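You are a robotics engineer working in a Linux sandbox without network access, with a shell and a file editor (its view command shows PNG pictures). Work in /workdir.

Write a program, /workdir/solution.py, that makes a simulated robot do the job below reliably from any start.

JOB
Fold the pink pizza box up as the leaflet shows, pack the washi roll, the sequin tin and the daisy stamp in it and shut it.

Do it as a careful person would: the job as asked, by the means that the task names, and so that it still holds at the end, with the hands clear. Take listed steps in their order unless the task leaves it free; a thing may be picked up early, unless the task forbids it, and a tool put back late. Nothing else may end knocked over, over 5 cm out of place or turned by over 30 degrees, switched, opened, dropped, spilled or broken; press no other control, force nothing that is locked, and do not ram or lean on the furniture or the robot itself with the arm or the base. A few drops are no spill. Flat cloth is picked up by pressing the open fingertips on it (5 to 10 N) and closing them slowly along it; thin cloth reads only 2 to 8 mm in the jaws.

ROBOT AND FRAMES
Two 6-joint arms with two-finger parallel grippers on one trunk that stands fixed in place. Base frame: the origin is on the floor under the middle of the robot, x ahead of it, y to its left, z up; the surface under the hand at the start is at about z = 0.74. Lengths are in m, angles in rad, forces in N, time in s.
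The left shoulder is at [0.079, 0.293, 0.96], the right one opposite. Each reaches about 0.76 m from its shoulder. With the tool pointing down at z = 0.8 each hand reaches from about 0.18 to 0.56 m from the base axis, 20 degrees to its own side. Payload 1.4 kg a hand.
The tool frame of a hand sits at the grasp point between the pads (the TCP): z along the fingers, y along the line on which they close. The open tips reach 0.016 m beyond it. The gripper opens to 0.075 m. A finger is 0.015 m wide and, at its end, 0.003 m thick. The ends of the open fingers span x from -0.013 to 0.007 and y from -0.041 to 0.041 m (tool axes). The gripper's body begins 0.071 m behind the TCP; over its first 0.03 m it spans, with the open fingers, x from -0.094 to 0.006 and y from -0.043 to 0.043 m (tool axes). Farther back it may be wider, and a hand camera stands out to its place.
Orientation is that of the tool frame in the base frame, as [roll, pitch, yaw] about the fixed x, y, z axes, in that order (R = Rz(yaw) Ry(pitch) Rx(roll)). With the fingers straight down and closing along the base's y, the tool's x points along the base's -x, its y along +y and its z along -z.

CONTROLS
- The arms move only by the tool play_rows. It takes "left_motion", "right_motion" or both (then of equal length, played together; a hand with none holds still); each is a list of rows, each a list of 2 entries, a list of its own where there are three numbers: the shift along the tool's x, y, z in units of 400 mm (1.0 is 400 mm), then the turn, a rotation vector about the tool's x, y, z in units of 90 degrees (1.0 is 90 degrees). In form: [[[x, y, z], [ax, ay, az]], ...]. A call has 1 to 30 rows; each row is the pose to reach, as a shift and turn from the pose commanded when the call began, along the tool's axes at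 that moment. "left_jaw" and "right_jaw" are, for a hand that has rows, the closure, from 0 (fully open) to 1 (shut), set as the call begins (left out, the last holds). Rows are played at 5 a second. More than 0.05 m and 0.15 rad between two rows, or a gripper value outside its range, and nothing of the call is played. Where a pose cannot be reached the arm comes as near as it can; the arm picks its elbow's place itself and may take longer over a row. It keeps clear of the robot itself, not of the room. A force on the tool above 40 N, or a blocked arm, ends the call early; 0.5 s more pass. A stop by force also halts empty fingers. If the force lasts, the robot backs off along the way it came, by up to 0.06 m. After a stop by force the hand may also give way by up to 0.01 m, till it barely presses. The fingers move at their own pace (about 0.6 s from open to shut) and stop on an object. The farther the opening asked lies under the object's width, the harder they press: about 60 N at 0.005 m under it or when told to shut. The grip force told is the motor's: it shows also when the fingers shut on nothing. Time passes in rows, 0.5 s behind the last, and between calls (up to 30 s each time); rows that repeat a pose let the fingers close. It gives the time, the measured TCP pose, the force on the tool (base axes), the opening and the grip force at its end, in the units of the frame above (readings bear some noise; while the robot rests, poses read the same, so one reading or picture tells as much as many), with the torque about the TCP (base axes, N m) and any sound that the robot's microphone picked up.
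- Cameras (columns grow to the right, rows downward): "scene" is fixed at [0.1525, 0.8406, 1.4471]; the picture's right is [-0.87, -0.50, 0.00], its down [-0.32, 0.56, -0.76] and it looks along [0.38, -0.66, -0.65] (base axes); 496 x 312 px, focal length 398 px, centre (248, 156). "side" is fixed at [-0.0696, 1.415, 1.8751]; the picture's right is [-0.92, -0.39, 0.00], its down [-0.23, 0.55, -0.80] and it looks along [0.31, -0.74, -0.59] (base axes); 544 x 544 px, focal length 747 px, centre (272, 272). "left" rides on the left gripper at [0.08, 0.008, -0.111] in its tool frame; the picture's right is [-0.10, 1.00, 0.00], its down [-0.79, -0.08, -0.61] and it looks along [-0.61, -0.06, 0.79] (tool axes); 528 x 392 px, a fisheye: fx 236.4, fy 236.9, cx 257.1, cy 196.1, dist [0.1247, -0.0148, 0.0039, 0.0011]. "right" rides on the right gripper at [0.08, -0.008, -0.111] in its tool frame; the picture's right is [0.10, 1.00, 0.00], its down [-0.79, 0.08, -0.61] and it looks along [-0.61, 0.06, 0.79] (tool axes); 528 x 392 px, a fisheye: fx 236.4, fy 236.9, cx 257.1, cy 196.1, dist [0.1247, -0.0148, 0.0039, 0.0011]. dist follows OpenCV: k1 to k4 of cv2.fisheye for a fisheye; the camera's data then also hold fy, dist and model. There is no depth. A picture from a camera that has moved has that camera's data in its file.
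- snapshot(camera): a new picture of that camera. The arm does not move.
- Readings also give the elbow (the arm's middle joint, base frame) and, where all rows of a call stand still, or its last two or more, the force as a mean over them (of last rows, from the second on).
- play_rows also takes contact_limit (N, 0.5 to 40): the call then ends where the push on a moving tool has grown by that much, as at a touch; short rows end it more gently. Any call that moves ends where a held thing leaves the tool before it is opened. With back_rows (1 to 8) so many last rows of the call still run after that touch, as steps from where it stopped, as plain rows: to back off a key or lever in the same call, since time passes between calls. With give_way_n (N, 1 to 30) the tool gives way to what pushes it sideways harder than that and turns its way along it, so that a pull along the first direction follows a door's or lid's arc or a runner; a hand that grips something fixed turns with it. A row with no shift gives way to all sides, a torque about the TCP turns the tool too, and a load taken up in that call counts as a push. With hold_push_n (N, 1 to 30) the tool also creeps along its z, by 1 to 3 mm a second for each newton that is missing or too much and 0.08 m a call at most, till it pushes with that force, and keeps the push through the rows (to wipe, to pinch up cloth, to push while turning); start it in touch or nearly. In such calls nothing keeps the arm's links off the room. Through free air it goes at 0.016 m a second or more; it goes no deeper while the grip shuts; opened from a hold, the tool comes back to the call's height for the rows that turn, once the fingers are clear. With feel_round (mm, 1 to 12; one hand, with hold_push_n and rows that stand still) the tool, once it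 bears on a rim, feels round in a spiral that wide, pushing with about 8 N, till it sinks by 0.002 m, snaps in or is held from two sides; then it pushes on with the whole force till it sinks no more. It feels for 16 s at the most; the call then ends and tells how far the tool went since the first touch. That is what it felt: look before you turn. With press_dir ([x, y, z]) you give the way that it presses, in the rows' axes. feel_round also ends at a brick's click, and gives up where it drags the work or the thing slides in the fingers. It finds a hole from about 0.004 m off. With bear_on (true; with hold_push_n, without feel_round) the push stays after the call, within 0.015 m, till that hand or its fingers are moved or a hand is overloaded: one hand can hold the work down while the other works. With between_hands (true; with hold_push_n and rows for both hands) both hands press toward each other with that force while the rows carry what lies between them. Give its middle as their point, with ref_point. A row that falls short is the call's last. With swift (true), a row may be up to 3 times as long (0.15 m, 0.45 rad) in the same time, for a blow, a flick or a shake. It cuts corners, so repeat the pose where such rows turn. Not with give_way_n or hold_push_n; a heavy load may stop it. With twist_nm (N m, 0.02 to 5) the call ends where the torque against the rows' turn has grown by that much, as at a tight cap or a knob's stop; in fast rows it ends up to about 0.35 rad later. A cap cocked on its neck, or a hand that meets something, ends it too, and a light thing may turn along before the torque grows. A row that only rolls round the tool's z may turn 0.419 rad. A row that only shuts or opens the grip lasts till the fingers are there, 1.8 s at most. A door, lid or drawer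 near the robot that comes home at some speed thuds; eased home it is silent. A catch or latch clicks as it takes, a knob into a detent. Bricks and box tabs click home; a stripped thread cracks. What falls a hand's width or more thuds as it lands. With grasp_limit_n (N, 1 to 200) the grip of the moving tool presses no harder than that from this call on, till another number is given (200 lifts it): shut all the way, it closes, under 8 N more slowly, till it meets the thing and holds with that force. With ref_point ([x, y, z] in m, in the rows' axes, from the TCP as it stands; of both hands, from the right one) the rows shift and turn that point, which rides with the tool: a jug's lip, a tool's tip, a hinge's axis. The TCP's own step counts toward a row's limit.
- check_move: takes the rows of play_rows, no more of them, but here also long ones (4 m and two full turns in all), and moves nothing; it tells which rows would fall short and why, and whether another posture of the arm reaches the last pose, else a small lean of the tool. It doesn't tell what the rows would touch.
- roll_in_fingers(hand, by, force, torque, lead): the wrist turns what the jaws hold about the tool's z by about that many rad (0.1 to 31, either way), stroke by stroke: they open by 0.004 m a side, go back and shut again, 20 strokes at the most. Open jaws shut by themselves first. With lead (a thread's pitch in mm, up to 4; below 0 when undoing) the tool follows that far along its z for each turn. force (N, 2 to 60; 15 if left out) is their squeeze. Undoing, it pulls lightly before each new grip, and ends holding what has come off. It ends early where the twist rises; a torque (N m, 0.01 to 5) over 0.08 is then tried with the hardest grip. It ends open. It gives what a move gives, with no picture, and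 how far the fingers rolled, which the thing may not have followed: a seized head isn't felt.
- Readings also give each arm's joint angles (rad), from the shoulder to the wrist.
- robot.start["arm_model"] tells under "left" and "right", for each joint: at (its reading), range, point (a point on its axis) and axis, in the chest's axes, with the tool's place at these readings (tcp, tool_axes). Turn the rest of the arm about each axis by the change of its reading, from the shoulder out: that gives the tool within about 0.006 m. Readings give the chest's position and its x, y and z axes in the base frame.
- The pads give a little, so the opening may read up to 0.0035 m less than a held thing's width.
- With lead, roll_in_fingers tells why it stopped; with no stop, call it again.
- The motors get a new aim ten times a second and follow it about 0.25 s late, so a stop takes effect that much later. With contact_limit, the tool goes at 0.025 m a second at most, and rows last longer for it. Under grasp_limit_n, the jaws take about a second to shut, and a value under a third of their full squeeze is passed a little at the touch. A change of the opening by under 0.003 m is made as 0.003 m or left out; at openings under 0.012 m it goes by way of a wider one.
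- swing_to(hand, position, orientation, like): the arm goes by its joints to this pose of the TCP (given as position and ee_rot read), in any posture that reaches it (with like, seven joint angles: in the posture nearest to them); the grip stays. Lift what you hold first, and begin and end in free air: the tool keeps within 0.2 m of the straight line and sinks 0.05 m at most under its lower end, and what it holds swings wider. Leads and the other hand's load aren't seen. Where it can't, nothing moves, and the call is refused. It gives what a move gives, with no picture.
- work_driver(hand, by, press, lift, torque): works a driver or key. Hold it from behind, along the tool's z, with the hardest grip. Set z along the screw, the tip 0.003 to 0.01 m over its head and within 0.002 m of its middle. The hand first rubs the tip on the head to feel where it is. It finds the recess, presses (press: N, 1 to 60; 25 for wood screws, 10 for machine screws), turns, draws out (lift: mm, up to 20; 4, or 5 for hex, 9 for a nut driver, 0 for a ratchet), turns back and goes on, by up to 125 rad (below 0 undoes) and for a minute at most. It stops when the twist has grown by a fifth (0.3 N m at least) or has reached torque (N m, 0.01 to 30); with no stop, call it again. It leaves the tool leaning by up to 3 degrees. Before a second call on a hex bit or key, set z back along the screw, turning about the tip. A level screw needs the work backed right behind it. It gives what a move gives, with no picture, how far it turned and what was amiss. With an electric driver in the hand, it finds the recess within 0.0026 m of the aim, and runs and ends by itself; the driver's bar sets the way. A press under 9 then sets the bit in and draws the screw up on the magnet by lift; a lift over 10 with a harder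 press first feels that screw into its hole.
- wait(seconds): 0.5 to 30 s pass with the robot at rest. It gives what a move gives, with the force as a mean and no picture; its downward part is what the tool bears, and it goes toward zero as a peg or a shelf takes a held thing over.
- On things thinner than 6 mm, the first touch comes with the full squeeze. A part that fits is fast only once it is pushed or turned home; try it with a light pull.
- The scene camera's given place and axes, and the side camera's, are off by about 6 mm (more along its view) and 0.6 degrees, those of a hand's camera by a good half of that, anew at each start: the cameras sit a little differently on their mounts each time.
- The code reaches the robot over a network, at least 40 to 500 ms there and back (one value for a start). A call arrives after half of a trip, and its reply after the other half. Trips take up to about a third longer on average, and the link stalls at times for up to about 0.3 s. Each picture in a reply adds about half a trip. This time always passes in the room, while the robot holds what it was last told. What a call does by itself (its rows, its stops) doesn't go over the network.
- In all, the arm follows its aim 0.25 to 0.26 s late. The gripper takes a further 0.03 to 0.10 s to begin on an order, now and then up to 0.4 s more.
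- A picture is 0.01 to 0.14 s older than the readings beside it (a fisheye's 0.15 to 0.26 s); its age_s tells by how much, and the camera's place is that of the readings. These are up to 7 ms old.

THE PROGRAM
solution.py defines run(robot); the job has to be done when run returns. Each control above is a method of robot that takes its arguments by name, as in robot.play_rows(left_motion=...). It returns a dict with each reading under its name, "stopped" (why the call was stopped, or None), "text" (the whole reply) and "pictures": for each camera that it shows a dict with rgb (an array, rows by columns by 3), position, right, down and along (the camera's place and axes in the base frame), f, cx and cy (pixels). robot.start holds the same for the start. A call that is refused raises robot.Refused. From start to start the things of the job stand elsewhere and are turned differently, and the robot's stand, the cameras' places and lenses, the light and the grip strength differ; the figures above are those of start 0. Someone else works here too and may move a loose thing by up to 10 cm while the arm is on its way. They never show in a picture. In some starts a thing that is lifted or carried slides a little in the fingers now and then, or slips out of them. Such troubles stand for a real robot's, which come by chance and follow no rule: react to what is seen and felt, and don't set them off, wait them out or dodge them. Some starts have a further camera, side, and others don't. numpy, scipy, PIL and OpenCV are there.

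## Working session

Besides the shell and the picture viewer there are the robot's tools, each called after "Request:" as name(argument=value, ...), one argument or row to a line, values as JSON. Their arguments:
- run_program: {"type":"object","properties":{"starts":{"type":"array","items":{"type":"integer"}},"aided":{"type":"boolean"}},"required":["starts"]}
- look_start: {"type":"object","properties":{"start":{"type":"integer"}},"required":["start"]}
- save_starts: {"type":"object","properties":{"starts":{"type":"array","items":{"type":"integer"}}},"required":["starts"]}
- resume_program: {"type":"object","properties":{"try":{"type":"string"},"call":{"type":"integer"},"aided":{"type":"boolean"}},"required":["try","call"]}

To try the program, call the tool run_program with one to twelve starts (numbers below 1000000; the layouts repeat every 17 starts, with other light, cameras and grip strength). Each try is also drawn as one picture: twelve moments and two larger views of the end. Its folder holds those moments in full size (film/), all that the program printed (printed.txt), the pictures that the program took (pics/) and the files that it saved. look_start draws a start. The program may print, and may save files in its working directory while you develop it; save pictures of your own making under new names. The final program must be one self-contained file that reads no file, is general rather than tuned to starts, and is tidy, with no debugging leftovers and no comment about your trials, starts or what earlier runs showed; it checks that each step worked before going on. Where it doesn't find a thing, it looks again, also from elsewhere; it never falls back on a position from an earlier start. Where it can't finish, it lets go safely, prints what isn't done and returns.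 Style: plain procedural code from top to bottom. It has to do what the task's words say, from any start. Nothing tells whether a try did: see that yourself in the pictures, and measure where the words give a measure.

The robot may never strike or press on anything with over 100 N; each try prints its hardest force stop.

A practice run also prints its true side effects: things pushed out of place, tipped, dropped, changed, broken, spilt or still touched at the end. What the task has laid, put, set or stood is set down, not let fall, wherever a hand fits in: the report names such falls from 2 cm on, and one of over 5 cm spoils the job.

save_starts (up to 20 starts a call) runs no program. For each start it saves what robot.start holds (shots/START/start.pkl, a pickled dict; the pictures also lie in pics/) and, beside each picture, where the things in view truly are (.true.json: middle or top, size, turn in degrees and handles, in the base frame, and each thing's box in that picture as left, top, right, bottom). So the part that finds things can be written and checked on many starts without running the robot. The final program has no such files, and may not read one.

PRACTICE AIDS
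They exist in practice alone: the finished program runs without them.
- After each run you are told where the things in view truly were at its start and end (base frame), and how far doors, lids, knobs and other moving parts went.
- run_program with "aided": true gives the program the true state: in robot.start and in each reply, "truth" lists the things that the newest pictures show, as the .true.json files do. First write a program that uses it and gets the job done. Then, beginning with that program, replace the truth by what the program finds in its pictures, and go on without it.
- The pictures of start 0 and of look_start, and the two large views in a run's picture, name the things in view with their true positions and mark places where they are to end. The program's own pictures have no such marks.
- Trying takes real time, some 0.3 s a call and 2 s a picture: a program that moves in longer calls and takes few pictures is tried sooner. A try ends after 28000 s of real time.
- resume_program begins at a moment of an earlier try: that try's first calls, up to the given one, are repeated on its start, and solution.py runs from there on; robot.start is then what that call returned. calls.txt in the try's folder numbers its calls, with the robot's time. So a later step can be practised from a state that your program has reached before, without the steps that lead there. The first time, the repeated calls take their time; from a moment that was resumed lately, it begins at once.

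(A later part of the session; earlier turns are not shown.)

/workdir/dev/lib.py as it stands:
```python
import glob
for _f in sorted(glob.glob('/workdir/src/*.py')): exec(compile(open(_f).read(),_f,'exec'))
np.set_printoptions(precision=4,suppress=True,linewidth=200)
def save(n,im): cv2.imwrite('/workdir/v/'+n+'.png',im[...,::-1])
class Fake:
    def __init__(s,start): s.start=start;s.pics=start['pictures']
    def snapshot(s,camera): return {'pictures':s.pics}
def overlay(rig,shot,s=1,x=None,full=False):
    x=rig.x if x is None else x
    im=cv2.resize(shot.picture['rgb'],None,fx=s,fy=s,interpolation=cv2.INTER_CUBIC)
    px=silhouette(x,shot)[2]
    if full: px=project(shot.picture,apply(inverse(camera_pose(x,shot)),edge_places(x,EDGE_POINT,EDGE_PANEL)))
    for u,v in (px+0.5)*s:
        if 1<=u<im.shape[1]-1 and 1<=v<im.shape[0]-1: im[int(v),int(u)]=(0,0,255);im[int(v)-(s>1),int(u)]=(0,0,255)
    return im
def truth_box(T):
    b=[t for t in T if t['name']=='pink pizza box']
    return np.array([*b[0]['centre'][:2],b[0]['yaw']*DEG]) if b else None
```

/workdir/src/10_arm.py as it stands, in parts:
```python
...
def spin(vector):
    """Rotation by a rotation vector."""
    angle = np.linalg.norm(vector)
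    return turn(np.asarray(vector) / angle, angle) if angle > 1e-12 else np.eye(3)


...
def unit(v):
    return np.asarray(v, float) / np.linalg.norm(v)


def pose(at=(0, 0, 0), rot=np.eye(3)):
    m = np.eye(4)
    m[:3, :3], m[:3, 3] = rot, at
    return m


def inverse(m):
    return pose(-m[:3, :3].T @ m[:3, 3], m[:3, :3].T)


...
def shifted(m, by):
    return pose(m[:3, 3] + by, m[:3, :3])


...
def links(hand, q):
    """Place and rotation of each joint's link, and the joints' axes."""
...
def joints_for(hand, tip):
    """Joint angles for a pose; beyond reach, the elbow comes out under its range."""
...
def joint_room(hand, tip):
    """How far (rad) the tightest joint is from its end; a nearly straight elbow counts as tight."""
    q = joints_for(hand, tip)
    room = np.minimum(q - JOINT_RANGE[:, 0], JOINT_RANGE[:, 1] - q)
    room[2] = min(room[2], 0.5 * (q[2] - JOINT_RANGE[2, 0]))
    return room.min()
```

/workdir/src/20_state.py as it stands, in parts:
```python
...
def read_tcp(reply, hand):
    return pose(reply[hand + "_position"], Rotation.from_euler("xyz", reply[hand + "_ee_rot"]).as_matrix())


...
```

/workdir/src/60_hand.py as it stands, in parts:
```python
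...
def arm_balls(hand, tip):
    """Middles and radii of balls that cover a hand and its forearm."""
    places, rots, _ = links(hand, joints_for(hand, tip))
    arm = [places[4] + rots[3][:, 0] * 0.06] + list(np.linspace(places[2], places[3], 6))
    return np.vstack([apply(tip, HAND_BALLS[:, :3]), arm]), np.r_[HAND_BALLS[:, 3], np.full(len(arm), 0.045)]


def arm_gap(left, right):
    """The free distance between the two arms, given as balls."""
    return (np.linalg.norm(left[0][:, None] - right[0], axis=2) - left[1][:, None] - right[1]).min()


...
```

Request:
run_program(
  starts=[0],
)

```text
start 0: the program ran to its end; ended at 84 s after 400 calls; force stops 0; side effects: none; picture: runs/082_start0/film.png
truly, at the start (base frame, m): pink pizza box middle [0.422, 0.224, 0.741], turned -38.0 degrees; washi roll middle [0.449, -0.203, 0.752], turned 47.0 degrees; pink pizza box inside top [0.423, 0.225, 0.743], turned -38.0 degrees; sequin tin middle [0.412, -0.137, 0.752], turned 59.0 degrees; daisy stamp middle [0.346, -0.103, 0.753], turned 39.0 degrees; pink pizza box front wall middle [0.364, 0.151, 0.741], turned to -0.0 degrees (shut 90.0, open 0.0); pink pizza box wall top middle [0.347, 0.129, 0.741], turned to -0.0 degrees (shut 90.0, open 0.0); pink pizza box inner wall middle [0.331, 0.108, 0.741], turned to 0.0 degrees (shut 90.0, open 0.0); pink pizza box left front ear middle [0.284, 0.211, 0.741], turned to -0.0 degrees (shut 90.0, open 0.0); pink pizza box left side middle [0.343, 0.286, 0.741], turned to -0.0 degrees (shut 90.0, open 0.0); pink pizza box right front ear middle [0.442, 0.087, 0.741], turned to -0.0 degrees (shut 90.0, open 0.0); pink pizza box right side middle [0.501, 0.162, 0.741], turned to -0.0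 degrees (shut 90.0, open 0.0); goods tray middle [0.404, -0.146, 0.746], turned 47.0 degrees; pink pizza box back wall middle [0.479, 0.298, 0.741], turned to -0.0 degrees (shut 90.0, open 0.0); pink pizza box left back ear middle [0.4, 0.359, 0.741], turned to 0.0 degrees (shut 90.0, open 0.0); pink pizza box right back ear middle [0.558, 0.235, 0.741], turned to 0.0 degrees (shut 90.0, open 0.0)
truly, at the end (base frame, m): pink pizza box middle [0.422, 0.224, 0.741], turned -38.0 degrees; washi roll middle [0.449, -0.203, 0.752], turned 47.0 degrees; pink pizza box inside top [0.423, 0.225, 0.743], turned -38.0 degrees; sequin tin middle [0.412, -0.137, 0.752], turned 59.0 degrees; daisy stamp middle [0.346, -0.103, 0.753], turned 39.0 degrees; pink pizza box front wall middle [0.364, 0.151, 0.741], turned to -0.0 degrees (shut 90.0, open 0.0); pink pizza box wall top middle [0.347, 0.129, 0.741], turned to -0.0 degrees (shut 90.0, open 0.0); pink pizza box inner wall middle [0.331, 0.108, 0.741], turned to 0.0 degrees (shut 90.0, open 0.0); pink pizza box left front ear middle [0.284, 0.211, 0.741], turned to -0.0 degrees (shut 90.0, open 0.0); pink pizza box left side middle [0.343, 0.286, 0.741], turned to -0.0 degrees (shut 90.0, open 0.0); pink pizza box right front ear middle [0.442, 0.087, 0.741], turned to -0.0 degrees (shut 90.0, open 0.0); pink pizza box right side middle [0.501, 0.162, 0.741], turned to -0.0 degrees (shut 90.0, open 0.0); goods tray middle [0.404, -0.146, 0.746], turned 47.0 degrees; pink pizza box back wall middle [0.479, 0.298, 0.741], turned to -0.0 degrees (shut 90.0, open 0.0); pink pizza box left back ear middle [0.4, 0.359, 0.741], turned to 0.0 degrees (shut 90.0, open 0.0); pink pizza box right back ear middle [0.558, 0.235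, 0.741], turned to 0.0 degrees (shut 90.0, open 0.0)
truly, parts that move: pink pizza box front wall turns from 90 (shut) to 0 (open) degrees: -0 at the start, -0 to -0 on the way, -0 at the end; pink pizza box wall top turns from 90 (shut) to 0 (open) degrees: -0 at the start, -0 to -0 on the way, -0 at the end; pink pizza box inner wall turns from 90 (shut) to 0 (open) degrees: 0 at the start, 0 to 0 on the way, 0 at the end; pink pizza box left front ear turns from 90 (shut) to 0 (open) degrees: -0 at the start, -0 to -0 on the way, -0 at the end; pink pizza box left side turns from 90 (shut) to 0 (open) degrees: -0 at the start, -0 to -0 on the way, -0 at the end; pink pizza box right front ear turns from 90 (shut) to 0 (open) degrees: -0 at the start, -0 to -0 on the way, -0 at the end; pink pizza box right side turns from 90 (shut) to 0 (open) degrees: -0 at the start, -0 to -0 on the way, -0 at the end; pink pizza box back wall turns from 90 (shut) to 0 (open) degrees: -0 at the start, -0 to -0 on the way, -0 at the end
```

```bash
cd /workdir; python3 - <<'E'
import pickle,re,collections
out=pickle.load(open('runs/082_start0/out.pkl','rb'))
for t in out[:8]: print(t[:330].replace('\n',' | '),'\n')
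print(collections.Counter(re.findall(r'row \d+: ([^;)]*)',' '.join(out))).most_common(), sum(t.startswith('REF') for t in out))
E
```

```text
left hand would fall short: row 6, 17, 19, 24 (row 6: the arm would meet the other arm; short by 0.033 m and 0.087 rad; another posture of the arm reaches the last pose) | right hand would fall short: row 6, 24 (row 6: the arm would meet the other arm; short by 0.022 m and 0.087 rad; no clear posture reaches the last pose from her 

left hand would fall short: row 21, 24, 26, 27, 28 (row 21: the arm would meet the other arm; short by 0.016 m and 0.087 rad; another posture of the arm reaches the last pose) | right hand would fall short: row 21, 26 (row 21: the arm would meet the other arm; short by 0.004 m and 0.017 rad; no clear posture reaches the last pose  

every row is in reach 

left hand would fall short: row 7, 10, 15, 18, 21, 24 (row 7: the arm would meet the other arm; short by 0.049 m and 0.192 rad; another posture of the arm reaches the last pose) | right hand would fall short: row 7, 15, 18, 21, 24, 25 (row 7: the arm would meet the other arm; short by 0.042 m and 0.087 rad; no clear posture reache 

every row is in reach 

left hand would fall short: row 6, 12, 17 (row 6: the arm would meet the other arm; short by 0.012 m and 0.105 rad; another posture of the arm reaches the last pose) | right hand would fall short: row 6, 16, 17 (row 6: the arm would meet the other arm; short by 0.025 m and 0.035 rad; no clear posture reaches the last pose from her 

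left hand would fall short: row 2, 11, 14, 25 (row 2: the arm would meet the other arm; short by 0.014 m and 0.07 rad; another posture of the arm reaches the last pose) | right hand would fall short: row 2, 6, 7, 8, 12, 14, 25 (row 2: the arm would meet the other arm; short by 0.01 m and 0.035 rad; no clear posture reaches the las 

every row is in reach 

[('the arm would meet the other arm', 635), ("the arm would meet the robot's body", 25)] 0
```

```bash
cd /workdir; cat > dev/fitmeet.py <<'E'
import sys,pickle,re; sys.path.insert(0,'/workdir/dev')
from harness import *
from scipy.optimize import minimize
out=pickle.load(open('runs/082_start0/out.pkl','rb'));calls=pickle.load(open('dev/pairs.pkl','rb'))
F={h:[] for h in HANDS};Y_=[];G=[]
def frames(h,t):
    p,r,_=links(h,joints_for(h,t))
    return [pose(p[2],r[2]),pose(p[3],r[3]),pose(p[4],r[4]),t]
for t,rows in zip(out,calls):
    if "robot's body" in t: continue
    bad={h:set(map(int,m.group(1).split(', '))) if (m:=re.search(h+r' hand would fall short: row ([\d, ]+) \(',t)) else set() for h in HANDS}
    for k,(l,r) in enumerate(rows,1):
        n=(k in bad['left'])+(k in bad['right'])
        if n==1 or k==1: continue
        F['left'].append(frames('left',l));F['right'].append(frames('right',r));Y_.append(n==2);G.append(arm_gap(arm_balls('left',l),arm_balls('right',r)))
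F={h:np.array(v) for h,v in F.items()};Y_=np.array(Y_);G=np.array(G)
print(len(Y_),Y_.sum())
for a in range(-45,45,10): m=(G>a*MM)&(G<a*MM+0.01);print(a,m.sum(),Y_[m].mean().round(3))
pickle.dump((F,Y_,G),open('dev/meetdata.pkl','wb'))
E
python3 dev/fitmeet.py
```

```text
9681 953
-45 216 0.625
-35 348 0.543
-25 507 0.351
-15 772 0.212
-5 1113 0.104
5 1472 0.056
15 1694 0.025
25 1769 0.013
35 1790 0.013
```

```bash
cd /workdir; cat > dev/fitmeet2.py <<'E'
import sys,pickle; sys.path.insert(0,'/workdir/dev')
from harness import *
from scipy.optimize import minimize
F,Y_,G=pickle.load(open('dev/meetdata.pkl','rb'))
# frame, x,y,z,r (left hand; mirrored for right)
B=[(0,*(FOREARM*s*1e3),45) for s in (0.2,0.5,0.75,1)]+[(1,60,0,-74,45),(1,0,0,-74,40),(1,30,0,-30,40)]+[(3,*b) for b in [(-8,0,-15,12),(-25,0,-50,25),(-25,25,-90,30),(-25,-25,-90,30),(-70,25,-90,30),(-70,-25,-90,30),(-44,0,-135,30),(40,0,-142,18),(86,0,-138,22)]]
B=np.array(B,float);fr=B[:,0].astype(int);P0=B[:,1:]*MM
mir=np.array([1,-1,1])
A={h:F[h][:,fr] for h in HANDS}
def gaps(P):
    a=np.einsum('nbij,bj->nbi',A['left'][:,:,:3,:3],P[:,:3])+A['left'][:,:,:3,3]
    b=np.einsum('nbij,bj->nbi',A['right'][:,:,:3,:3],P[:,:3]*mir)+A['right'][:,:,:3,3]
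    v=a[:,:,None]-b[:,None];d=np.linalg.norm(v,axis=3)
    return v/d[...,None],d-P[:,3][:,None]-P[:,3]
def loss(p,T):
    P=p.reshape(-1,4)*0.01;u,D=gaps(P);n=len(D)
    m=D.min((1,2));w=np.exp(-(D-m[:,None,None])/0.002);s=w.sum((1,2));w/=s[:,None,None];g=m-0.002*np.log(s)
    z=np.where(Y_,g,-g)/T
    pr=1/(1+np.exp(np.clip(z,-50,50)));L=-np.log(0.01+0.99*pr).sum()
    dg=(0.99*pr*(1-pr)/(0.01+0.99*pr))*np.where(Y_,1,-1)/T
    W=w*dg[:,None,None];gr=np.zeros_like(P)
    gr[:,3]=-W.sum((0,2))-W.sum((0,1))
    Wu=W[...,None]*u
    gr[:,:3]=np.einsum('nbij,nbi->bj',A['left'][:,:,:3,:3],Wu.sum(2))-np.einsum('nbij,nbi->bj',A['right'][:,:,:3,:3],Wu.sum(1))*mir
    L+=((P-P0)**2).sum()/0.02**2;gr+=2*(P-P0)/0.02**2
    return L,gr.ravel()*0.01
p=P0.ravel()*100
for T in (0.006,0.003):
    r=minimize(loss,p,args=(T,),jac=True,method='L-BFGS-B',options=dict(maxiter=120));p=r.x;print(r.fun)
P=p.reshape(-1,4)*0.01;g=gaps(P)[1].min((1,2))
for a in range(-25,45,5): m=(g>a*MM)&(g<a*MM+0.005);print(a,m.sum(),Y_[m].mean().round(3))
print(np.c_[fr,np.round(P*1e3)].astype(int).tolist())
E
time python3 dev/fitmeet2.py
```

```text
1610.9086599863456
1793.9745911523223
-25 88 0.932
-20 107 0.776
-15 120 0.775
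-10 170 0.741
-5 210 0.671
0 284 0.324
5 362 0.157
10 570 0.086
15 773 0.038
20 915 0.024
25 983 0.026
30 1055 0.017
35 1040 0.014
40 918 0.015
[[0, 3, -7, 12, 54], [0, 122, 14, 31, 33], [0, 193, 23, 51, 42], [0, 226, -13, 76, 35], [1, 56, 11, -66, 49], [1, -16, 19, -54, 39], [1, 28, -5, -16, 34], [3, 2, -40, 0, -1], [3, -40, -2, -55, -1], [3, -10, 39, -105, 24], [3, -15, -68, -74, 3], [3, -84, 43, -96, 8], [3, -93, -70, -77, -2], [3, -31, 4, -147, 23], [3, 15, 19, -133, 20], [3, 93, -7, -140, 0]]
real	3m37.722s
user	3m13.791s
sys	0m26.014s
```

```bash
cd /workdir; cat > dev/mkpairs.py <<'E'
import sys,glob,pickle; sys.path.insert(0,'/workdir/dev')
from harness import *
best={}
for d in sum((sorted(glob.glob(f'/workdir/runs/{a}*/log.pkl')) for a in sys.argv[1:]),[]):
    for e in pickle.load(open(d,'rb')):
        if e['name']!='play_rows' or any(s[0]=='withdraw' for s in e['stack']): continue
        o=e['rig']['ordered'];kw=e['kw'];n=max(len(kw.get(h+'_motion',())) for h in HANDS)
        st=[s for s in e['stack'] if s[0] not in('do_step','play','follow','<listcomp>')]
        key=tuple(st[:3] if st[0][0]=='<lambda>' else st[:2])
        for k in range(n):
            t={h:o[h]@(pose(np.array(kw[h+'_motion'][k][0])*0.4,spin(np.array(kw[h+'_motion'][k][1])*np.pi/2)) if h+'_motion' in kw else np.eye(4))@inverse(TIP_TO_TCP) for h in HANDS}
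            a,b=(arm_balls(h,t[h]) for h in HANDS)
            D=np.linalg.norm(a[0][:,None]-b[0],axis=2)-a[1][:,None]-b[1]
            # links only count more
            D[:11]+=0.015;D[:,:11]+=0.015
            g=D.min();i,j=np.unravel_index(D.argmin(),D.shape)
            if g<0.07 and g<best.get(key,(1,))[0]: best[key]=(g,t['left'],t['right'],unit(b[0][j]-a[0][i]),d.split('/')[-2],e['n'],i,j)
calls=[[(shifted(L,u*s*0.001),shifted(R,-u*s*0.001)) for s in range(-10,20)] for g,L,R,u,*_ in best.values()]
pickle.dump(calls,open('/workdir/dev/pairs.pkl','wb'));pickle.dump(best,open('/workdir/dev/pairs_info.pkl','wb'));print(len(calls))
E
cat > dev/margins.py <<'E'
import sys,glob,pickle,re
out=pickle.load(open(sorted(glob.glob('/workdir/runs/*/out.pkl'))[-1],'rb'));best=pickle.load(open('/workdir/dev/pairs_info.pkl','rb'))
for (k,v),t in zip(best.items(),out):
    m=re.findall(r'\(row (\d+): ([^;]*); short by ([\d.]+)',t)
    m=[(int(a),b,float(c)) for a,b,c in m]
    if m:
        a,b,c=min(m);print('%4d'%((a-11)*2),'model %3d'%(v[0]*1e3),b[-14:],v[4:],' '.join(f'{n}:{l}' for n,l in k))
E
python3 dev/mkpairs.py 080
```

```text
48
```

Request:
run_program(
  starts=[0],
  aided=true,
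)

```text
start 0: the program ran to its end; ended at 10 s after 48 calls; force stops 0; side effects: none; picture: runs/083_start0/film.png
truly, at the start (base frame, m): pink pizza box middle [0.422, 0.224, 0.741], turned -38.0 degrees; washi roll middle [0.449, -0.203, 0.752], turned 47.0 degrees; pink pizza box inside top [0.423, 0.225, 0.743], turned -38.0 degrees; sequin tin middle [0.412, -0.137, 0.752], turned 59.0 degrees; daisy stamp middle [0.346, -0.103, 0.753], turned 39.0 degrees; pink pizza box front wall middle [0.364, 0.151, 0.741], turned to -0.0 degrees (shut 90.0, open 0.0); pink pizza box wall top middle [0.347, 0.129, 0.741], turned to -0.0 degrees (shut 90.0, open 0.0); pink pizza box inner wall middle [0.331, 0.108, 0.741], turned to 0.0 degrees (shut 90.0, open 0.0); pink pizza box left front ear middle [0.284, 0.211, 0.741], turned to -0.0 degrees (shut 90.0, open 0.0); pink pizza box left side middle [0.343, 0.286, 0.741], turned to -0.0 degrees (shut 90.0, open 0.0); pink pizza box right front ear middle [0.442, 0.087, 0.741], turned to -0.0 degrees (shut 90.0, open 0.0); pink pizza box right side middle [0.501, 0.162, 0.741], turned to -0.0 degrees (shut 90.0, open 0.0); goods tray middle [0.404, -0.146, 0.746], turned 47.0 degrees; pink pizza box back wall middle [0.479, 0.298, 0.741], turned to -0.0 degrees (shut 90.0, open 0.0); pink pizza box left back ear middle [0.4, 0.359, 0.741], turned to 0.0 degrees (shut 90.0, open 0.0); pink pizza box right back ear middle [0.558, 0.235, 0.741], turned to 0.0 degrees (shut 90.0, open 0.0)
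truly, at the end (base frame, m): pink pizza box middle [0.422, 0.224, 0.741], turned -38.0 degrees; washi roll middle [0.449, -0.203, 0.752], turned 47.0 degrees; pink pizza box inside top [0.423, 0.225, 0.743], turned -38.0 degrees; sequin tin middle [0.412, -0.137, 0.752], turned 59.0 degrees; daisy stamp middle [0.346, -0.103, 0.753], turned 39.0 degrees; pink pizza box front wall middle [0.364, 0.151, 0.741], turned to -0.0 degrees (shut 90.0, open 0.0); pink pizza box wall top middle [0.347, 0.129, 0.741], turned to -0.0 degrees (shut 90.0, open 0.0); pink pizza box inner wall middle [0.331, 0.108, 0.741], turned to 0.0 degrees (shut 90.0, open 0.0); pink pizza box left front ear middle [0.284, 0.211, 0.741], turned to -0.0 degrees (shut 90.0, open 0.0); pink pizza box left side middle [0.343, 0.286, 0.741], turned to -0.0 degrees (shut 90.0, open 0.0); pink pizza box right front ear middle [0.442, 0.087, 0.741], turned to -0.0 degrees (shut 90.0, open 0.0); pink pizza box right side middle [0.501, 0.162, 0.741], turned to -0.0 degrees (shut 90.0, open 0.0); goods tray middle [0.404, -0.146, 0.746], turned 47.0 degrees; pink pizza box back wall middle [0.479, 0.298, 0.741], turned to -0.0 degrees (shut 90.0, open 0.0); pink pizza box left back ear middle [0.4, 0.359, 0.741], turned to 0.0 degrees (shut 90.0, open 0.0); pink pizza box right back ear middle [0.558, 0.235, 0.741], turned to 0.0 degrees (shut 90.0, open 0.0)
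truly, parts that move: pink pizza box front wall turns from 90 (shut) to 0 (open) degrees: -0 at the start, -0 to -0 on the way, -0 at the end; pink pizza box wall top turns from 90 (shut) to 0 (open) degrees: -0 at the start, -0 to -0 on the way, -0 at the end; pink pizza box inner wall turns from 90 (shut) to 0 (open) degrees: 0 at the start, 0 to 0 on the way, 0 at the end; pink pizza box left front ear turns from 90 (shut) to 0 (open) degrees: -0 at the start, -0 to -0 on the way, -0 at the end; pink pizza box left side turns from 90 (shut) to 0 (open) degrees: -0 at the start, -0 to -0 on the way, -0 at the end; pink pizza box right front ear turns from 90 (shut) to 0 (open) degrees: -0 at the start, -0 to -0 on the way, -0 at the end; pink pizza box right side turns from 90 (shut) to 0 (open) degrees: -0 at the start, -0 to -0 on the way, -0 at the end; pink pizza box back wall turns from 90 (shut) to 0 (open) degrees: -0 at the start, -0 to -0 on the way, -0 at the end
```

```bash
cd /workdir; python3 dev/margins.py
```

```text
  16 model  10  the shoulder) ('080_start1', 118, np.int64(17), np.int64(4)) fold_right_side:84 pinch:54
  20 model  25 m is stretched ('080_start3', 280, np.int64(0), np.int64(11)) raise_back_wall:202 sweep:130
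  28 model  46 m is stretched ('080_start3', 282, np.int64(0), np.int64(11)) raise_back_wall:204 sweep:130
```

```bash
cd /workdir; python3 - <<'E'
import pickle,glob
out=pickle.load(open('runs/083_start0/out.pkl','rb'));best=pickle.load(open('/workdir/dev/pairs_info.pkl','rb'))
for (k,v),t in zip(best.items(),out): print(round(v[0]*1e3),v[4][-7:],v[5],int(v[6]),int(v[7]),' '.join(f'{n[:12]}:{l}' for n,l in k),'|',t[:60], t[t.find('(row'):][:70])
E
```

```text
27 _start4 37 16 11 fold_left_si:54 slide_to:83 | every row is in reach h
11 _start1 118 17 4 fold_right_s:84 pinch:54 | left hand would fall short: row 19, 20, 21, 22, 23, 24, 25,  (row 19: joint 4 at its end (1 is at the shoulder); short by 0.003 m a
59 _start4 139 11 11 fold_right_s:73 raise_side:37 | every row is in reach h
50 _start1 237 5 4 <lambda>:11 fold_ear:95 bend:37 | every row is in reach h
54 _start1 239 5 4 <lambda>:11 fold_ear:97 bend:37 | every row is in reach h
52 _start3 199 13 11 <lambda>:12 fold_ear:99 lift_off:75 | every row is in reach h
49 _start3 200 13 11 <lambda>:12 fold_ear:100 look_down:17 | every row is in reach h
51 _start3 209 15 11 raise_front_:109 get_under:113 | every row is in reach h
41 _start3 213 17 2 raise_front_:115 sweep:130 | every row is in reach h
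46 _start3 215 17 2 raise_front_:117 sweep:130 | every row is in reach h
-9 _start1 303 11 11 roll_inner_w:135 look_from:92 | every row is in reach h
31 _start3 243 17 11 roll_inner_w:151 | every row is in reach h
5 _start3 244 17 11 roll_inner_w:153 go:76 | every row is in reach h
6 _start3 245 17 11 roll_inner_w:154 lift_off:74 | every row is in reach h
13 _start3 246 3 11 roll_inner_w:154 lift_off:75 | every row is in reach h
13 _start3 247 3 11 roll_inner_w:156 set_jaw:42 | every row is in reach h
13 _start3 248 3 11 roll_inner_w:158 set_jaw:42 | every row is in reach h
8 _start3 249 3 11 roll_inner_w:161 bear:82 | every row is in reach h
8 _start3 251 3 11 roll_inner_w:162 bear:82 | every row is in reach h
13 _start3 252 3 11 roll_inner_w:163 set_jaw:42 | every row is in reach h
13 _start3 253 3 11 roll_inner_w:164 lift_off:74 | every row is in reach h
17 _start3 254 17 11 roll_inner_w:164 lift_off:75 | every row is in reach h
17 _start3 255 17 11 roll_inner_w:169 look_from:92 | every row is in reach h
26 _start3 280 0 11 raise_back_w:202 sweep:130 | right hand would fall short: row 21, 22, 23, 24, 25, 26, 27, (row 21: the arm is stretched; short by 0.003 m and 0.0 rad; no clear 
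46 _start3 282 0 11 raise_back_w:204 sweep:130 | right hand would fall short: row 25, 26, 27, 28, 29, 30 (row (row 25: the arm is stretched; short by 0.003 m and 0.0 rad; no clear 
43 _start1 379 11 17 fold_left_wi:239 fold_on_lid:226 | every row is in reach h
49 _start1 382 11 11 fold_left_wi:239 fold_on_lid:231 | every row is in reach h
49 _start1 383 11 11 fold_left_wi:239 fold_on_lid:232 | every row is in reach h
3 _start1 398 11 17 fold_right_w:245 fold_on_lid:226 | every row is in reach h
10 _start1 425 11 17 fold_right_w:245 fold_on_lid:231 | every row is in reach h
9 _start1 440 11 11 fold_flap:251 fold_on_lid:226 | every row is in reach h
-5 _start1 442 11 11 fold_flap:251 fold_on_lid:229 | every row is in reach h
40 _start1 445 5 11 fold_flap:251 fold_on_lid:232 | every row is in reach h
47 _start1 446 5 11 fold_flap:251 fold_on_lid:233 | every row is in reach h
43 _start3 435 3 1 shut_lid:347 tuck_flap:338 | every row is in reach h
53 _start3 436 3 1 shut_lid:347 tuck_flap:341 | every row is in reach h
59 start14 70 3 11 fold_left_si:56 hold_down:68 | every row is in reach h
60 start14 71 3 11 fold_left_si:56 hold_down:69 | every row is in reach h
64 start14 72 3 11 fold_left_si:56 hold_down:70 | every row is in reach h
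65 _start9 267 3 11 <lambda>:12 fold_ear:92 hold_down:68 | every row is in reach h
65 _start9 268 3 11 <lambda>:12 fold_ear:92 hold_down:69 | every row is in reach h
57 _start4 252 10 11 <lambda>:12 fold_ear:95 bend:37 | every row is in reach h
59 _start4 254 10 11 <lambda>:12 fold_ear:97 bend:37 | every row is in reach h
44 _start3 266 11 11 roll_inner_w:180 look_from:92 | every row is in reach h
59 _start3 270 3 11 raise_back_w:192 hold_front:187 | every row is in reach h
57 _start3 272 3 11 raise_back_w:193 bend:37 | every row is in reach h
50 _start4 157 17 4 fold_right_s:84 pinch:55 | every row is in reach h
62 _start3 439 11 4 shut_lid:351 travel:111 | every row is in reach h
```

```bash
cd /workdir; cp dev/pairs_info.pkl dev/pairs_info0.pkl; python3 - <<'E'
import sys,glob,pickle; sys.path.insert(0,'/workdir/dev')
from harness import *
best=pickle.load(open('/workdir/dev/pairs_info0.pkl','rb'))
calls=[];info={}
for k,v in best.items():
    g,L,R,u=v[:4]
    if (v[4],v[5]) in (('080_start1',303),('080_start1',398),('080_start3',244),('080_start1',442)):
        for st in (0.002,0.004,0.008,0.016):
            for who in (0,1):
                calls.append([(shifted(L,u*(s*st-0.02)*(who==0)),shifted(R,-u*(s*st-0.02)*(who==1))) for s in range(0,min(30,int(0.13/st)))]);info[len(info)]=(v[5],st,who)
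pickle.dump(calls,open('/workdir/dev/pairs.pkl','wb'));pickle.dump(info,open('/workdir/dev/pairs_info.pkl','wb'));print(len(calls))
E
```

```text
32
```

Request:
run_program(
  starts=[0],
  aided=true,
)

```text
start 0: the program ran to its end; ended at 7 s after 32 calls; force stops 0; side effects: none; picture: runs/084_start0/film.png
truly, at the start (base frame, m): pink pizza box middle [0.422, 0.224, 0.741], turned -38.0 degrees; washi roll middle [0.449, -0.203, 0.752], turned 47.0 degrees; pink pizza box inside top [0.423, 0.225, 0.743], turned -38.0 degrees; sequin tin middle [0.412, -0.137, 0.752], turned 59.0 degrees; daisy stamp middle [0.346, -0.103, 0.753], turned 39.0 degrees; pink pizza box front wall middle [0.364, 0.151, 0.741], turned to -0.0 degrees (shut 90.0, open 0.0); pink pizza box wall top middle [0.347, 0.129, 0.741], turned to -0.0 degrees (shut 90.0, open 0.0); pink pizza box inner wall middle [0.331, 0.108, 0.741], turned to 0.0 degrees (shut 90.0, open 0.0); pink pizza box left front ear middle [0.284, 0.211, 0.741], turned to -0.0 degrees (shut 90.0, open 0.0); pink pizza box left side middle [0.343, 0.286, 0.741], turned to -0.0 degrees (shut 90.0, open 0.0); pink pizza box right front ear middle [0.442, 0.087, 0.741], turned to -0.0 degrees (shut 90.0, open 0.0); pink pizza box right side middle [0.501, 0.162, 0.741], turned to -0.0 degrees (shut 90.0, open 0.0); goods tray middle [0.404, -0.146, 0.746], turned 47.0 degrees; pink pizza box back wall middle [0.479, 0.298, 0.741], turned to -0.0 degrees (shut 90.0, open 0.0); pink pizza box left back ear middle [0.4, 0.359, 0.741], turned to 0.0 degrees (shut 90.0, open 0.0); pink pizza box right back ear middle [0.558, 0.235, 0.741], turned to 0.0 degrees (shut 90.0, open 0.0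)
truly, at the end (base frame, m): pink pizza box middle [0.422, 0.224, 0.741], turned -38.0 degrees; washi roll middle [0.449, -0.203, 0.752], turned 47.0 degrees; pink pizza box inside top [0.423, 0.225, 0.743], turned -38.0 degrees; sequin tin middle [0.412, -0.137, 0.752], turned 59.0 degrees; daisy stamp middle [0.346, -0.103, 0.753], turned 39.0 degrees; pink pizza box front wall middle [0.364, 0.151, 0.741], turned to -0.0 degrees (shut 90.0, open 0.0); pink pizza box wall top middle [0.347, 0.129, 0.741], turned to -0.0 degrees (shut 90.0, open 0.0); pink pizza box inner wall middle [0.331, 0.108, 0.741], turned to 0.0 degrees (shut 90.0, open 0.0); pink pizza box left front ear middle [0.284, 0.211, 0.741], turned to -0.0 degrees (shut 90.0, open 0.0); pink pizza box left side middle [0.343, 0.286, 0.741], turned to -0.0 degrees (shut 90.0, open 0.0); pink pizza box right front ear middle [0.442, 0.087, 0.741], turned to -0.0 degrees (shut 90.0, open 0.0); pink pizza box right side middle [0.501, 0.162, 0.741], turned to -0.0 degrees (shut 90.0, open 0.0); goods tray middle [0.404, -0.146, 0.746], turned 47.0 degrees; pink pizza box back wall middle [0.479, 0.298, 0.741], turned to -0.0 degrees (shut 90.0, open 0.0); pink pizza box left back ear middle [0.4, 0.359, 0.741], turned to 0.0 degrees (shut 90.0, open 0.0); pink pizza box right back ear middle [0.558, 0.235, 0.741], turned to 0.0 degrees (shut 90.0, open 0.0)
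truly, parts that move: pink pizza box front wall turns from 90 (shut) to 0 (open) degrees: -0 at the start, -0 to -0 on the way, -0 at the end; pink pizza box wall top turns from 90 (shut) to 0 (open) degrees: -0 at the start, -0 to -0 on the way, -0 at the end; pink pizza box inner wall turns from 90 (shut) to 0 (open) degrees: 0 at the start, 0 to 0 on the way, 0 at the end; pink pizza box left front ear turns from 90 (shut) to 0 (open) degrees: -0 at the start, -0 to -0 on the way, -0 at the end; pink pizza box left side turns from 90 (shut) to 0 (open) degrees: -0 at the start, -0 to -0 on the way, -0 at the end; pink pizza box right front ear turns from 90 (shut) to 0 (open) degrees: -0 at the start, -0 to -0 on the way, -0 at the end; pink pizza box right side turns from 90 (shut) to 0 (open) degrees: -0 at the start, -0 to -0 on the way, -0 at the end; pink pizza box back wall turns from 90 (shut) to 0 (open) degrees: -0 at the start, -0 to -0 on the way, -0 at the end
```

```bash
cd /workdir; python3 - <<'E'
import pickle,glob,re
out=pickle.load(open('runs/084_start0/out.pkl','rb'));best=pickle.load(open('/workdir/dev/pairs_info.pkl','rb'))
for (k,v),t in zip(best.items(),out): print(v,[(h,round((int(a)-1)*v[1]*1e3-20),b[-12:],c) for h,a,b,c in re.findall(r'(\w+) hand would[^(]*\(row (\d+): ([^;]*); short by ([\d.]+)',t)])
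E
```

```text
(303, 0.002, 0) [('left', 0, 'he other arm', '0.004')]
(303, 0.002, 1) [('right', 0, 'he other arm', '0.004')]
(303, 0.004, 0) [('left', 0, 'he other arm', '0.005')]
(303, 0.004, 1) [('right', 0, 'he other arm', '0.004')]
(303, 0.008, 0) [('left', 4, 'he other arm', '0.009')]
(303, 0.008, 1) [('right', 4, 'he other arm', '0.008')]
(303, 0.016, 0) [('left', 12, 'he other arm', '0.017')]
(303, 0.016, 1) [('right', 12, 'he other arm', '0.016')]
(244, 0.002, 0) [('left', 12, 'he other arm', '0.005')]
(244, 0.002, 1) [('right', 10, 'he other arm', '0.003')]
(244, 0.004, 0) [('left', 12, 'he other arm', '0.004')]
(244, 0.004, 1) [('right', 12, 'he other arm', '0.006')]
(244, 0.008, 0) [('left', 12, 'he other arm', '0.005')]
(244, 0.008, 1) [('right', 12, 'he other arm', '0.005')]
(244, 0.016, 0) [('left', 12, 'he other arm', '0.004')]
(244, 0.016, 1) [('right', 12, 'he other arm', '0.005')]
(398, 0.002, 0) [('left', 4, 'he other arm', '0.005')]
(398, 0.002, 1) [('right', 4, 'he other arm', '0.004')]
(398, 0.004, 0) [('left', 4, 'he other arm', '0.004')]
(398, 0.004, 1) [('right', 4, 'he other arm', '0.004')]
(398, 0.008, 0) [('left', 4, 'he other arm', '0.005')]
(398, 0.008, 1) [('right', 4, 'he other arm', '0.004')]
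(398, 0.016, 0) [('left', 12, 'he other arm', '0.013')]
(398, 0.016, 1) [('right', 12, 'he other arm', '0.012')]
(442, 0.002, 0) [('left', 12, 'he other arm', '0.005')]
(442, 0.002, 1) [('right', 14, 'he other arm', '0.005')]
(442, 0.004, 0) [('left', 12, 'he other arm', '0.005')]
(442, 0.004, 1) [('right', 12, 'he other arm', '0.004')]
(442, 0.008, 0) [('left', 12, 'he other arm', '0.006')]
(442, 0.008, 1) [('right', 12, 'he other arm', '0.003')]
(442, 0.016, 0) [('left', 12, 'he other arm', '0.005')]
(442, 0.016, 1) [('right', 12, 'he other arm', '0.004')]
```

```bash
cd /workdir; cp dev/mkpairs.py dev/mkmargins.py; sed -i 's/calls=\[\[(shifted(L,u\*s\*0.001),shifted(R,-u\*s\*0.001)) for s in range(-10,20)\]/calls=[[(shifted(L,u*s*0.002),R) for s in range(-10,20)]/' dev/mkmargins.py; cat > dev/mkpairs.py <<'E'
import sys,glob,pickle; sys.path.insert(0,'/workdir/dev')
from harness import *
rng=np.random.default_rng(1)
pairs=[v[:3] for v in pickle.load(open('/workdir/dev/pairs_info0.pkl','rb')).values()]
for d in sorted(glob.glob('/workdir/runs/080*/log.pkl')):
    for e in pickle.load(open(d,'rb'))[::4]:
        r=e['r']
        if 'left_position' in r:
            t={h:read_tcp(r,h)@inverse(TIP_TO_TCP) for h in HANDS}
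            g=arm_gap(*(arm_balls(h,t[h]) for h in HANDS))
            if g<0.09 and min(joint_room(h,t[h]) for h in HANDS)>0.03: pairs.append((g,t['left'],t['right']))
print(len(pairs))
calls=[]
def jig(m,s,g,k=1): return pose(m[:3,3]+rng.normal(size=3)*0.02*k+np.array([0,-s*rng.uniform(0,max(g,0)+0.02)/2,0]),spin(rng.normal(size=3)*0.1*k)@m[:3,:3])
while len(calls)<400:
    g,L,R=pairs[rng.integers(len(pairs))];who=len(calls)%2
    if who: L=jig(L,1,g)
    else: R=jig(R,-1,g)
    rows=[(L,shifted(R,-0.07*Y)) if who else (shifted(L,0.07*Y),R)]
    if min(joint_room('left',rows[0][0]),joint_room('right',rows[0][1]))<0.05: continue
    for k in range(600):
        if len(rows)==30: break
        l,r=(L,jig(R,-1,g)) if who else (jig(L,1,g),R)
        if min(joint_room('left',l),joint_room('right',r))<0.05: continue
        if -0.035<arm_gap(arm_balls('left',l),arm_balls('right',r))<0.045: rows.append((l,r))
    if len(rows)==30: calls.append(rows)
pickle.dump(calls,open('/workdir/dev/pairs.pkl','wb'))
E
python3 dev/mkpairs.py
```

```text
221
```

Request:
run_program(
  starts=[0],
  aided=true,
)

```text
start 0: the program ran to its end; ended at 83 s after 400 calls; force stops 0; side effects: none; picture: runs/085_start0/film.png
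truly, at the start (base frame, m): pink pizza box middle [0.422, 0.224, 0.741], turned -38.0 degrees; washi roll middle [0.449, -0.203, 0.752], turned 47.0 degrees; pink pizza box inside top [0.423, 0.225, 0.743], turned -38.0 degrees; sequin tin middle [0.412, -0.137, 0.752], turned 59.0 degrees; daisy stamp middle [0.346, -0.103, 0.753], turned 39.0 degrees; pink pizza box front wall middle [0.364, 0.151, 0.741], turned to -0.0 degrees (shut 90.0, open 0.0); pink pizza box wall top middle [0.347, 0.129, 0.741], turned to -0.0 degrees (shut 90.0, open 0.0); pink pizza box inner wall middle [0.331, 0.108, 0.741], turned to 0.0 degrees (shut 90.0, open 0.0); pink pizza box left front ear middle [0.284, 0.211, 0.741], turned to -0.0 degrees (shut 90.0, open 0.0); pink pizza box left side middle [0.343, 0.286, 0.741], turned to -0.0 degrees (shut 90.0, open 0.0); pink pizza box right front ear middle [0.442, 0.087, 0.741], turned to -0.0 degrees (shut 90.0, open 0.0); pink pizza box right side middle [0.501, 0.162, 0.741], turned to -0.0 degrees (shut 90.0, open 0.0); goods tray middle [0.404, -0.146, 0.746], turned 47.0 degrees; pink pizza box back wall middle [0.479, 0.298, 0.741], turned to -0.0 degrees (shut 90.0, open 0.0); pink pizza box left back ear middle [0.4, 0.359, 0.741], turned to 0.0 degrees (shut 90.0, open 0.0); pink pizza box right back ear middle [0.558, 0.235, 0.741], turned to 0.0 degrees (shut 90.0, open 0.0)
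truly, at the end (base frame, m): pink pizza box middle [0.422, 0.224, 0.741], turned -38.0 degrees; washi roll middle [0.449, -0.203, 0.752], turned 47.0 degrees; pink pizza box inside top [0.423, 0.225, 0.743], turned -38.0 degrees; sequin tin middle [0.412, -0.137, 0.752], turned 59.0 degrees; daisy stamp middle [0.346, -0.103, 0.753], turned 39.0 degrees; pink pizza box front wall middle [0.364, 0.151, 0.741], turned to -0.0 degrees (shut 90.0, open 0.0); pink pizza box wall top middle [0.347, 0.129, 0.741], turned to -0.0 degrees (shut 90.0, open 0.0); pink pizza box inner wall middle [0.331, 0.108, 0.741], turned to 0.0 degrees (shut 90.0, open 0.0); pink pizza box left front ear middle [0.284, 0.211, 0.741], turned to -0.0 degrees (shut 90.0, open 0.0); pink pizza box left side middle [0.343, 0.286, 0.741], turned to -0.0 degrees (shut 90.0, open 0.0); pink pizza box right front ear middle [0.442, 0.087, 0.741], turned to -0.0 degrees (shut 90.0, open 0.0); pink pizza box right side middle [0.501, 0.162, 0.741], turned to -0.0 degrees (shut 90.0, open 0.0); goods tray middle [0.404, -0.146, 0.746], turned 47.0 degrees; pink pizza box back wall middle [0.479, 0.298, 0.741], turned to -0.0 degrees (shut 90.0, open 0.0); pink pizza box left back ear middle [0.4, 0.359, 0.741], turned to 0.0 degrees (shut 90.0, open 0.0); pink pizza box right back ear middle [0.558, 0.235, 0.741], turned to 0.0 degrees (shut 90.0, open 0.0)
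truly, parts that move: pink pizza box front wall turns from 90 (shut) to 0 (open) degrees: -0 at the start, -0 to -0 on the way, -0 at the end; pink pizza box wall top turns from 90 (shut) to 0 (open) degrees: -0 at the start, -0 to -0 on the way, -0 at the end; pink pizza box inner wall turns from 90 (shut) to 0 (open) degrees: 0 at the start, 0 to 0 on the way, 0 at the end; pink pizza box left front ear turns from 90 (shut) to 0 (open) degrees: -0 at the start, -0 to -0 on the way, -0 at the end; pink pizza box left side turns from 90 (shut) to 0 (open) degrees: -0 at the start, -0 to -0 on the way, -0 at the end; pink pizza box right front ear turns from 90 (shut) to 0 (open) degrees: -0 at the start, -0 to -0 on the way, -0 at the end; pink pizza box right side turns from 90 (shut) to 0 (open) degrees: -0 at the start, -0 to -0 on the way, -0 at the end; pink pizza box back wall turns from 90 (shut) to 0 (open) degrees: -0 at the start, -0 to -0 on the way, -0 at the end
```

```bash
cd /workdir; sed -i "s/082_start0/085_start0/; s/for t,rows in zip(out,calls):/for c,(t,rows) in enumerate(zip(out,calls)):/; s/n=(k in bad\['left'\])+(k in bad\['right'\])/n=2*(k in bad['right' if c%2 else 'left'])/; s/if n==1 or k==1: continue/if k==1 or 1 in bad['left']|bad['right']: continue/" dev/fitmeet.py; python3 dev/fitmeet.py; sed -i 's/maxiter=120/maxiter=70/' dev/fitmeet2.py; time python3 dev/fitmeet2.py
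```

```text
11194 2565
-45 0 nan
-35 479 0.883
-25 756 0.762
-15 1024 0.561
-5 1215 0.344
5 1563 0.182
15 1818 0.085
25 2111 0.04
35 2228 0.022
2461.0026756810917
2663.179365342259
-25 256 0.988
-20 301 0.973
-15 375 0.933
-10 395 0.815
-5 465 0.566
0 567 0.335
5 696 0.157
10 895 0.116
15 988 0.062
20 1181 0.038
25 1197 0.03
30 1046 0.028
35 842 0.019
40 536 0.002
[[0, 22, -1, 1, 48], [0, 118, -1, 50, 43], [0, 192, 15, 72, 53], [0, 249, 2, 65, 55], [1, 57, 10, -70, 50], [1, -8, 50, -62, 77], [1, 41, 25, -41, 60], [3, 4, -32, 15, 3], [3, -27, 2, -53, 1], [3, -32, 17, -113, 29], [3, -13, -73, -75, 3], [3, -112, -24, -91, 1], [3, -91, -70, -75, 1], [3, -46, -4, -156, 26], [3, 36, 29, -156, 17], [3, 85, -3, -139, 9]]/workdir/dev/fitmeet.py:18: RuntimeWarning: Mean of empty slice.
  for a in range(-45,45,10): m=(G>a*MM)&(G<a*MM+0.01);print(a,m.sum(),Y_[m].mean().round(3))
numpy/_core/_methods.py:144: RuntimeWarning: invalid value encountered in scalar divide
  ret = ret.dtype.type(ret / rcount)

real	1m48.710s
user	1m48.684s
sys	0m14.230s
```

```bash
cd /workdir; python3 dev/mkmargins.py 080
```

```text
48
```

Request:
run_program(
  starts=[0],
  aided=true,
)

```text
start 0: the program ran to its end; ended at 10 s after 48 calls; force stops 0; side effects: none; picture: runs/086_start0/film.png
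truly, at the start (base frame, m): pink pizza box middle [0.422, 0.224, 0.741], turned -38.0 degrees; washi roll middle [0.449, -0.203, 0.752], turned 47.0 degrees; pink pizza box inside top [0.423, 0.225, 0.743], turned -38.0 degrees; sequin tin middle [0.412, -0.137, 0.752], turned 59.0 degrees; daisy stamp middle [0.346, -0.103, 0.753], turned 39.0 degrees; pink pizza box front wall middle [0.364, 0.151, 0.741], turned to -0.0 degrees (shut 90.0, open 0.0); pink pizza box wall top middle [0.347, 0.129, 0.741], turned to -0.0 degrees (shut 90.0, open 0.0); pink pizza box inner wall middle [0.331, 0.108, 0.741], turned to 0.0 degrees (shut 90.0, open 0.0); pink pizza box left front ear middle [0.284, 0.211, 0.741], turned to -0.0 degrees (shut 90.0, open 0.0); pink pizza box left side middle [0.343, 0.286, 0.741], turned to -0.0 degrees (shut 90.0, open 0.0); pink pizza box right front ear middle [0.442, 0.087, 0.741], turned to -0.0 degrees (shut 90.0, open 0.0); pink pizza box right side middle [0.501, 0.162, 0.741], turned to -0.0 degrees (shut 90.0, open 0.0); goods tray middle [0.404, -0.146, 0.746], turned 47.0 degrees; pink pizza box back wall middle [0.479, 0.298, 0.741], turned to -0.0 degrees (shut 90.0, open 0.0); pink pizza box left back ear middle [0.4, 0.359, 0.741], turned to 0.0 degrees (shut 90.0, open 0.0); pink pizza box right back ear middle [0.558, 0.235, 0.741], turned to 0.0 degrees (shut 90.0, open 0.0)
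truly, at the end (base frame, m): pink pizza box middle [0.422, 0.224, 0.741], turned -38.0 degrees; washi roll middle [0.449, -0.203, 0.752], turned 47.0 degrees; pink pizza box inside top [0.423, 0.225, 0.743], turned -38.0 degrees; sequin tin middle [0.412, -0.137, 0.752], turned 59.0 degrees; daisy stamp middle [0.346, -0.103, 0.753], turned 39.0 degrees; pink pizza box front wall middle [0.364, 0.151, 0.741], turned to -0.0 degrees (shut 90.0, open 0.0); pink pizza box wall top middle [0.347, 0.129, 0.741], turned to -0.0 degrees (shut 90.0, open 0.0); pink pizza box inner wall middle [0.331, 0.108, 0.741], turned to 0.0 degrees (shut 90.0, open 0.0); pink pizza box left front ear middle [0.284, 0.211, 0.741], turned to -0.0 degrees (shut 90.0, open 0.0); pink pizza box left side middle [0.343, 0.286, 0.741], turned to -0.0 degrees (shut 90.0, open 0.0); pink pizza box right front ear middle [0.442, 0.087, 0.741], turned to -0.0 degrees (shut 90.0, open 0.0); pink pizza box right side middle [0.501, 0.162, 0.741], turned to -0.0 degrees (shut 90.0, open 0.0); goods tray middle [0.404, -0.146, 0.746], turned 47.0 degrees; pink pizza box back wall middle [0.479, 0.298, 0.741], turned to -0.0 degrees (shut 90.0, open 0.0); pink pizza box left back ear middle [0.4, 0.359, 0.741], turned to 0.0 degrees (shut 90.0, open 0.0); pink pizza box right back ear middle [0.558, 0.235, 0.741], turned to 0.0 degrees (shut 90.0, open 0.0)
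truly, parts that move: pink pizza box front wall turns from 90 (shut) to 0 (open) degrees: -0 at the start, -0 to -0 on the way, -0 at the end; pink pizza box wall top turns from 90 (shut) to 0 (open) degrees: -0 at the start, -0 to -0 on the way, -0 at the end; pink pizza box inner wall turns from 90 (shut) to 0 (open) degrees: 0 at the start, 0 to 0 on the way, 0 at the end; pink pizza box left front ear turns from 90 (shut) to 0 (open) degrees: -0 at the start, -0 to -0 on the way, -0 at the end; pink pizza box left side turns from 90 (shut) to 0 (open) degrees: -0 at the start, -0 to -0 on the way, -0 at the end; pink pizza box right front ear turns from 90 (shut) to 0 (open) degrees: -0 at the start, -0 to -0 on the way, -0 at the end; pink pizza box right side turns from 90 (shut) to 0 (open) degrees: -0 at the start, -0 to -0 on the way, -0 at the end; pink pizza box back wall turns from 90 (shut) to 0 (open) degrees: -0 at the start, -0 to -0 on the way, -0 at the end
```

```bash
cd /workdir; sed -i "s/'%4d'%((a-11)\*2)/'%4d'%((a-11)*2-c*1e3)/; s/v\[4:\],/v[4][-7:],v[5],int(v[6]),int(v[7]),/" dev/margins.py; python3 dev/margins.py
```

```text
 -19 model  10  the other arm _start1 118 17 4 fold_right_side:84 pinch:54
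   7 model  41  the other arm _start3 213 17 2 raise_front_wall:115 sweep:130
   5 model  45  the other arm _start3 215 17 2 raise_front_wall:117 sweep:130
  -4 model  -9  the other arm _start1 303 11 11 roll_inner_wall:135 look_from:92
  32 model  30  the other arm _start3 243 17 11 roll_inner_wall:151
   7 model   5  the other arm _start3 244 17 11 roll_inner_wall:153 go:76
   8 model   5  the other arm _start3 245 17 11 roll_inner_wall:154 lift_off:74
  11 model  12  the other arm _start3 246 3 11 roll_inner_wall:154 lift_off:75
  11 model  12  the other arm _start3 247 3 11 roll_inner_wall:156 set_jaw:42
  11 model  12  the other arm _start3 248 3 11 roll_inner_wall:158 set_jaw:42
 -14 model   8  the other arm _start3 249 3 11 roll_inner_wall:161 bear:82
 -14 model   8  the other arm _start3 251 3 11 roll_inner_wall:162 bear:82
  11 model  12  the other arm _start3 252 3 11 roll_inner_wall:163 set_jaw:42
  11 model  12  the other arm _start3 253 3 11 roll_inner_wall:164 lift_off:74
  22 model  16  the other arm _start3 254 17 11 roll_inner_wall:164 lift_off:75
  21 model  17  the other arm _start3 255 17 11 roll_inner_wall:169 look_from:92
  -4 model  25  the other arm _start3 280 0 11 raise_back_wall:202 sweep:130
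  20 model  46  the other arm _start3 282 0 11 raise_back_wall:204 sweep:130
  -1 model   2  the other arm _start1 398 11 17 fold_right_wing:245 fold_on_lid:226
   6 model  10  the other arm _start1 425 11 17 fold_right_wing:245 fold_on_lid:231
  15 model   8  the other arm _start1 440 11 11 fold_flap:251 fold_on_lid:226
   7 model  -4  the other arm _start1 442 11 11 fold_flap:251 fold_on_lid:229
  21 model  40  the other arm _start1 445 5 11 fold_flap:251 fold_on_lid:232
  26 model  47  the other arm _start1 446 5 11 fold_flap:251 fold_on_lid:233
  30 model  56  the other arm _start3 272 3 11 raise_back_wall:193 bend:37
  22 model  50  the other arm _start4 157 17 4 fold_right_side:84 pinch:55
```

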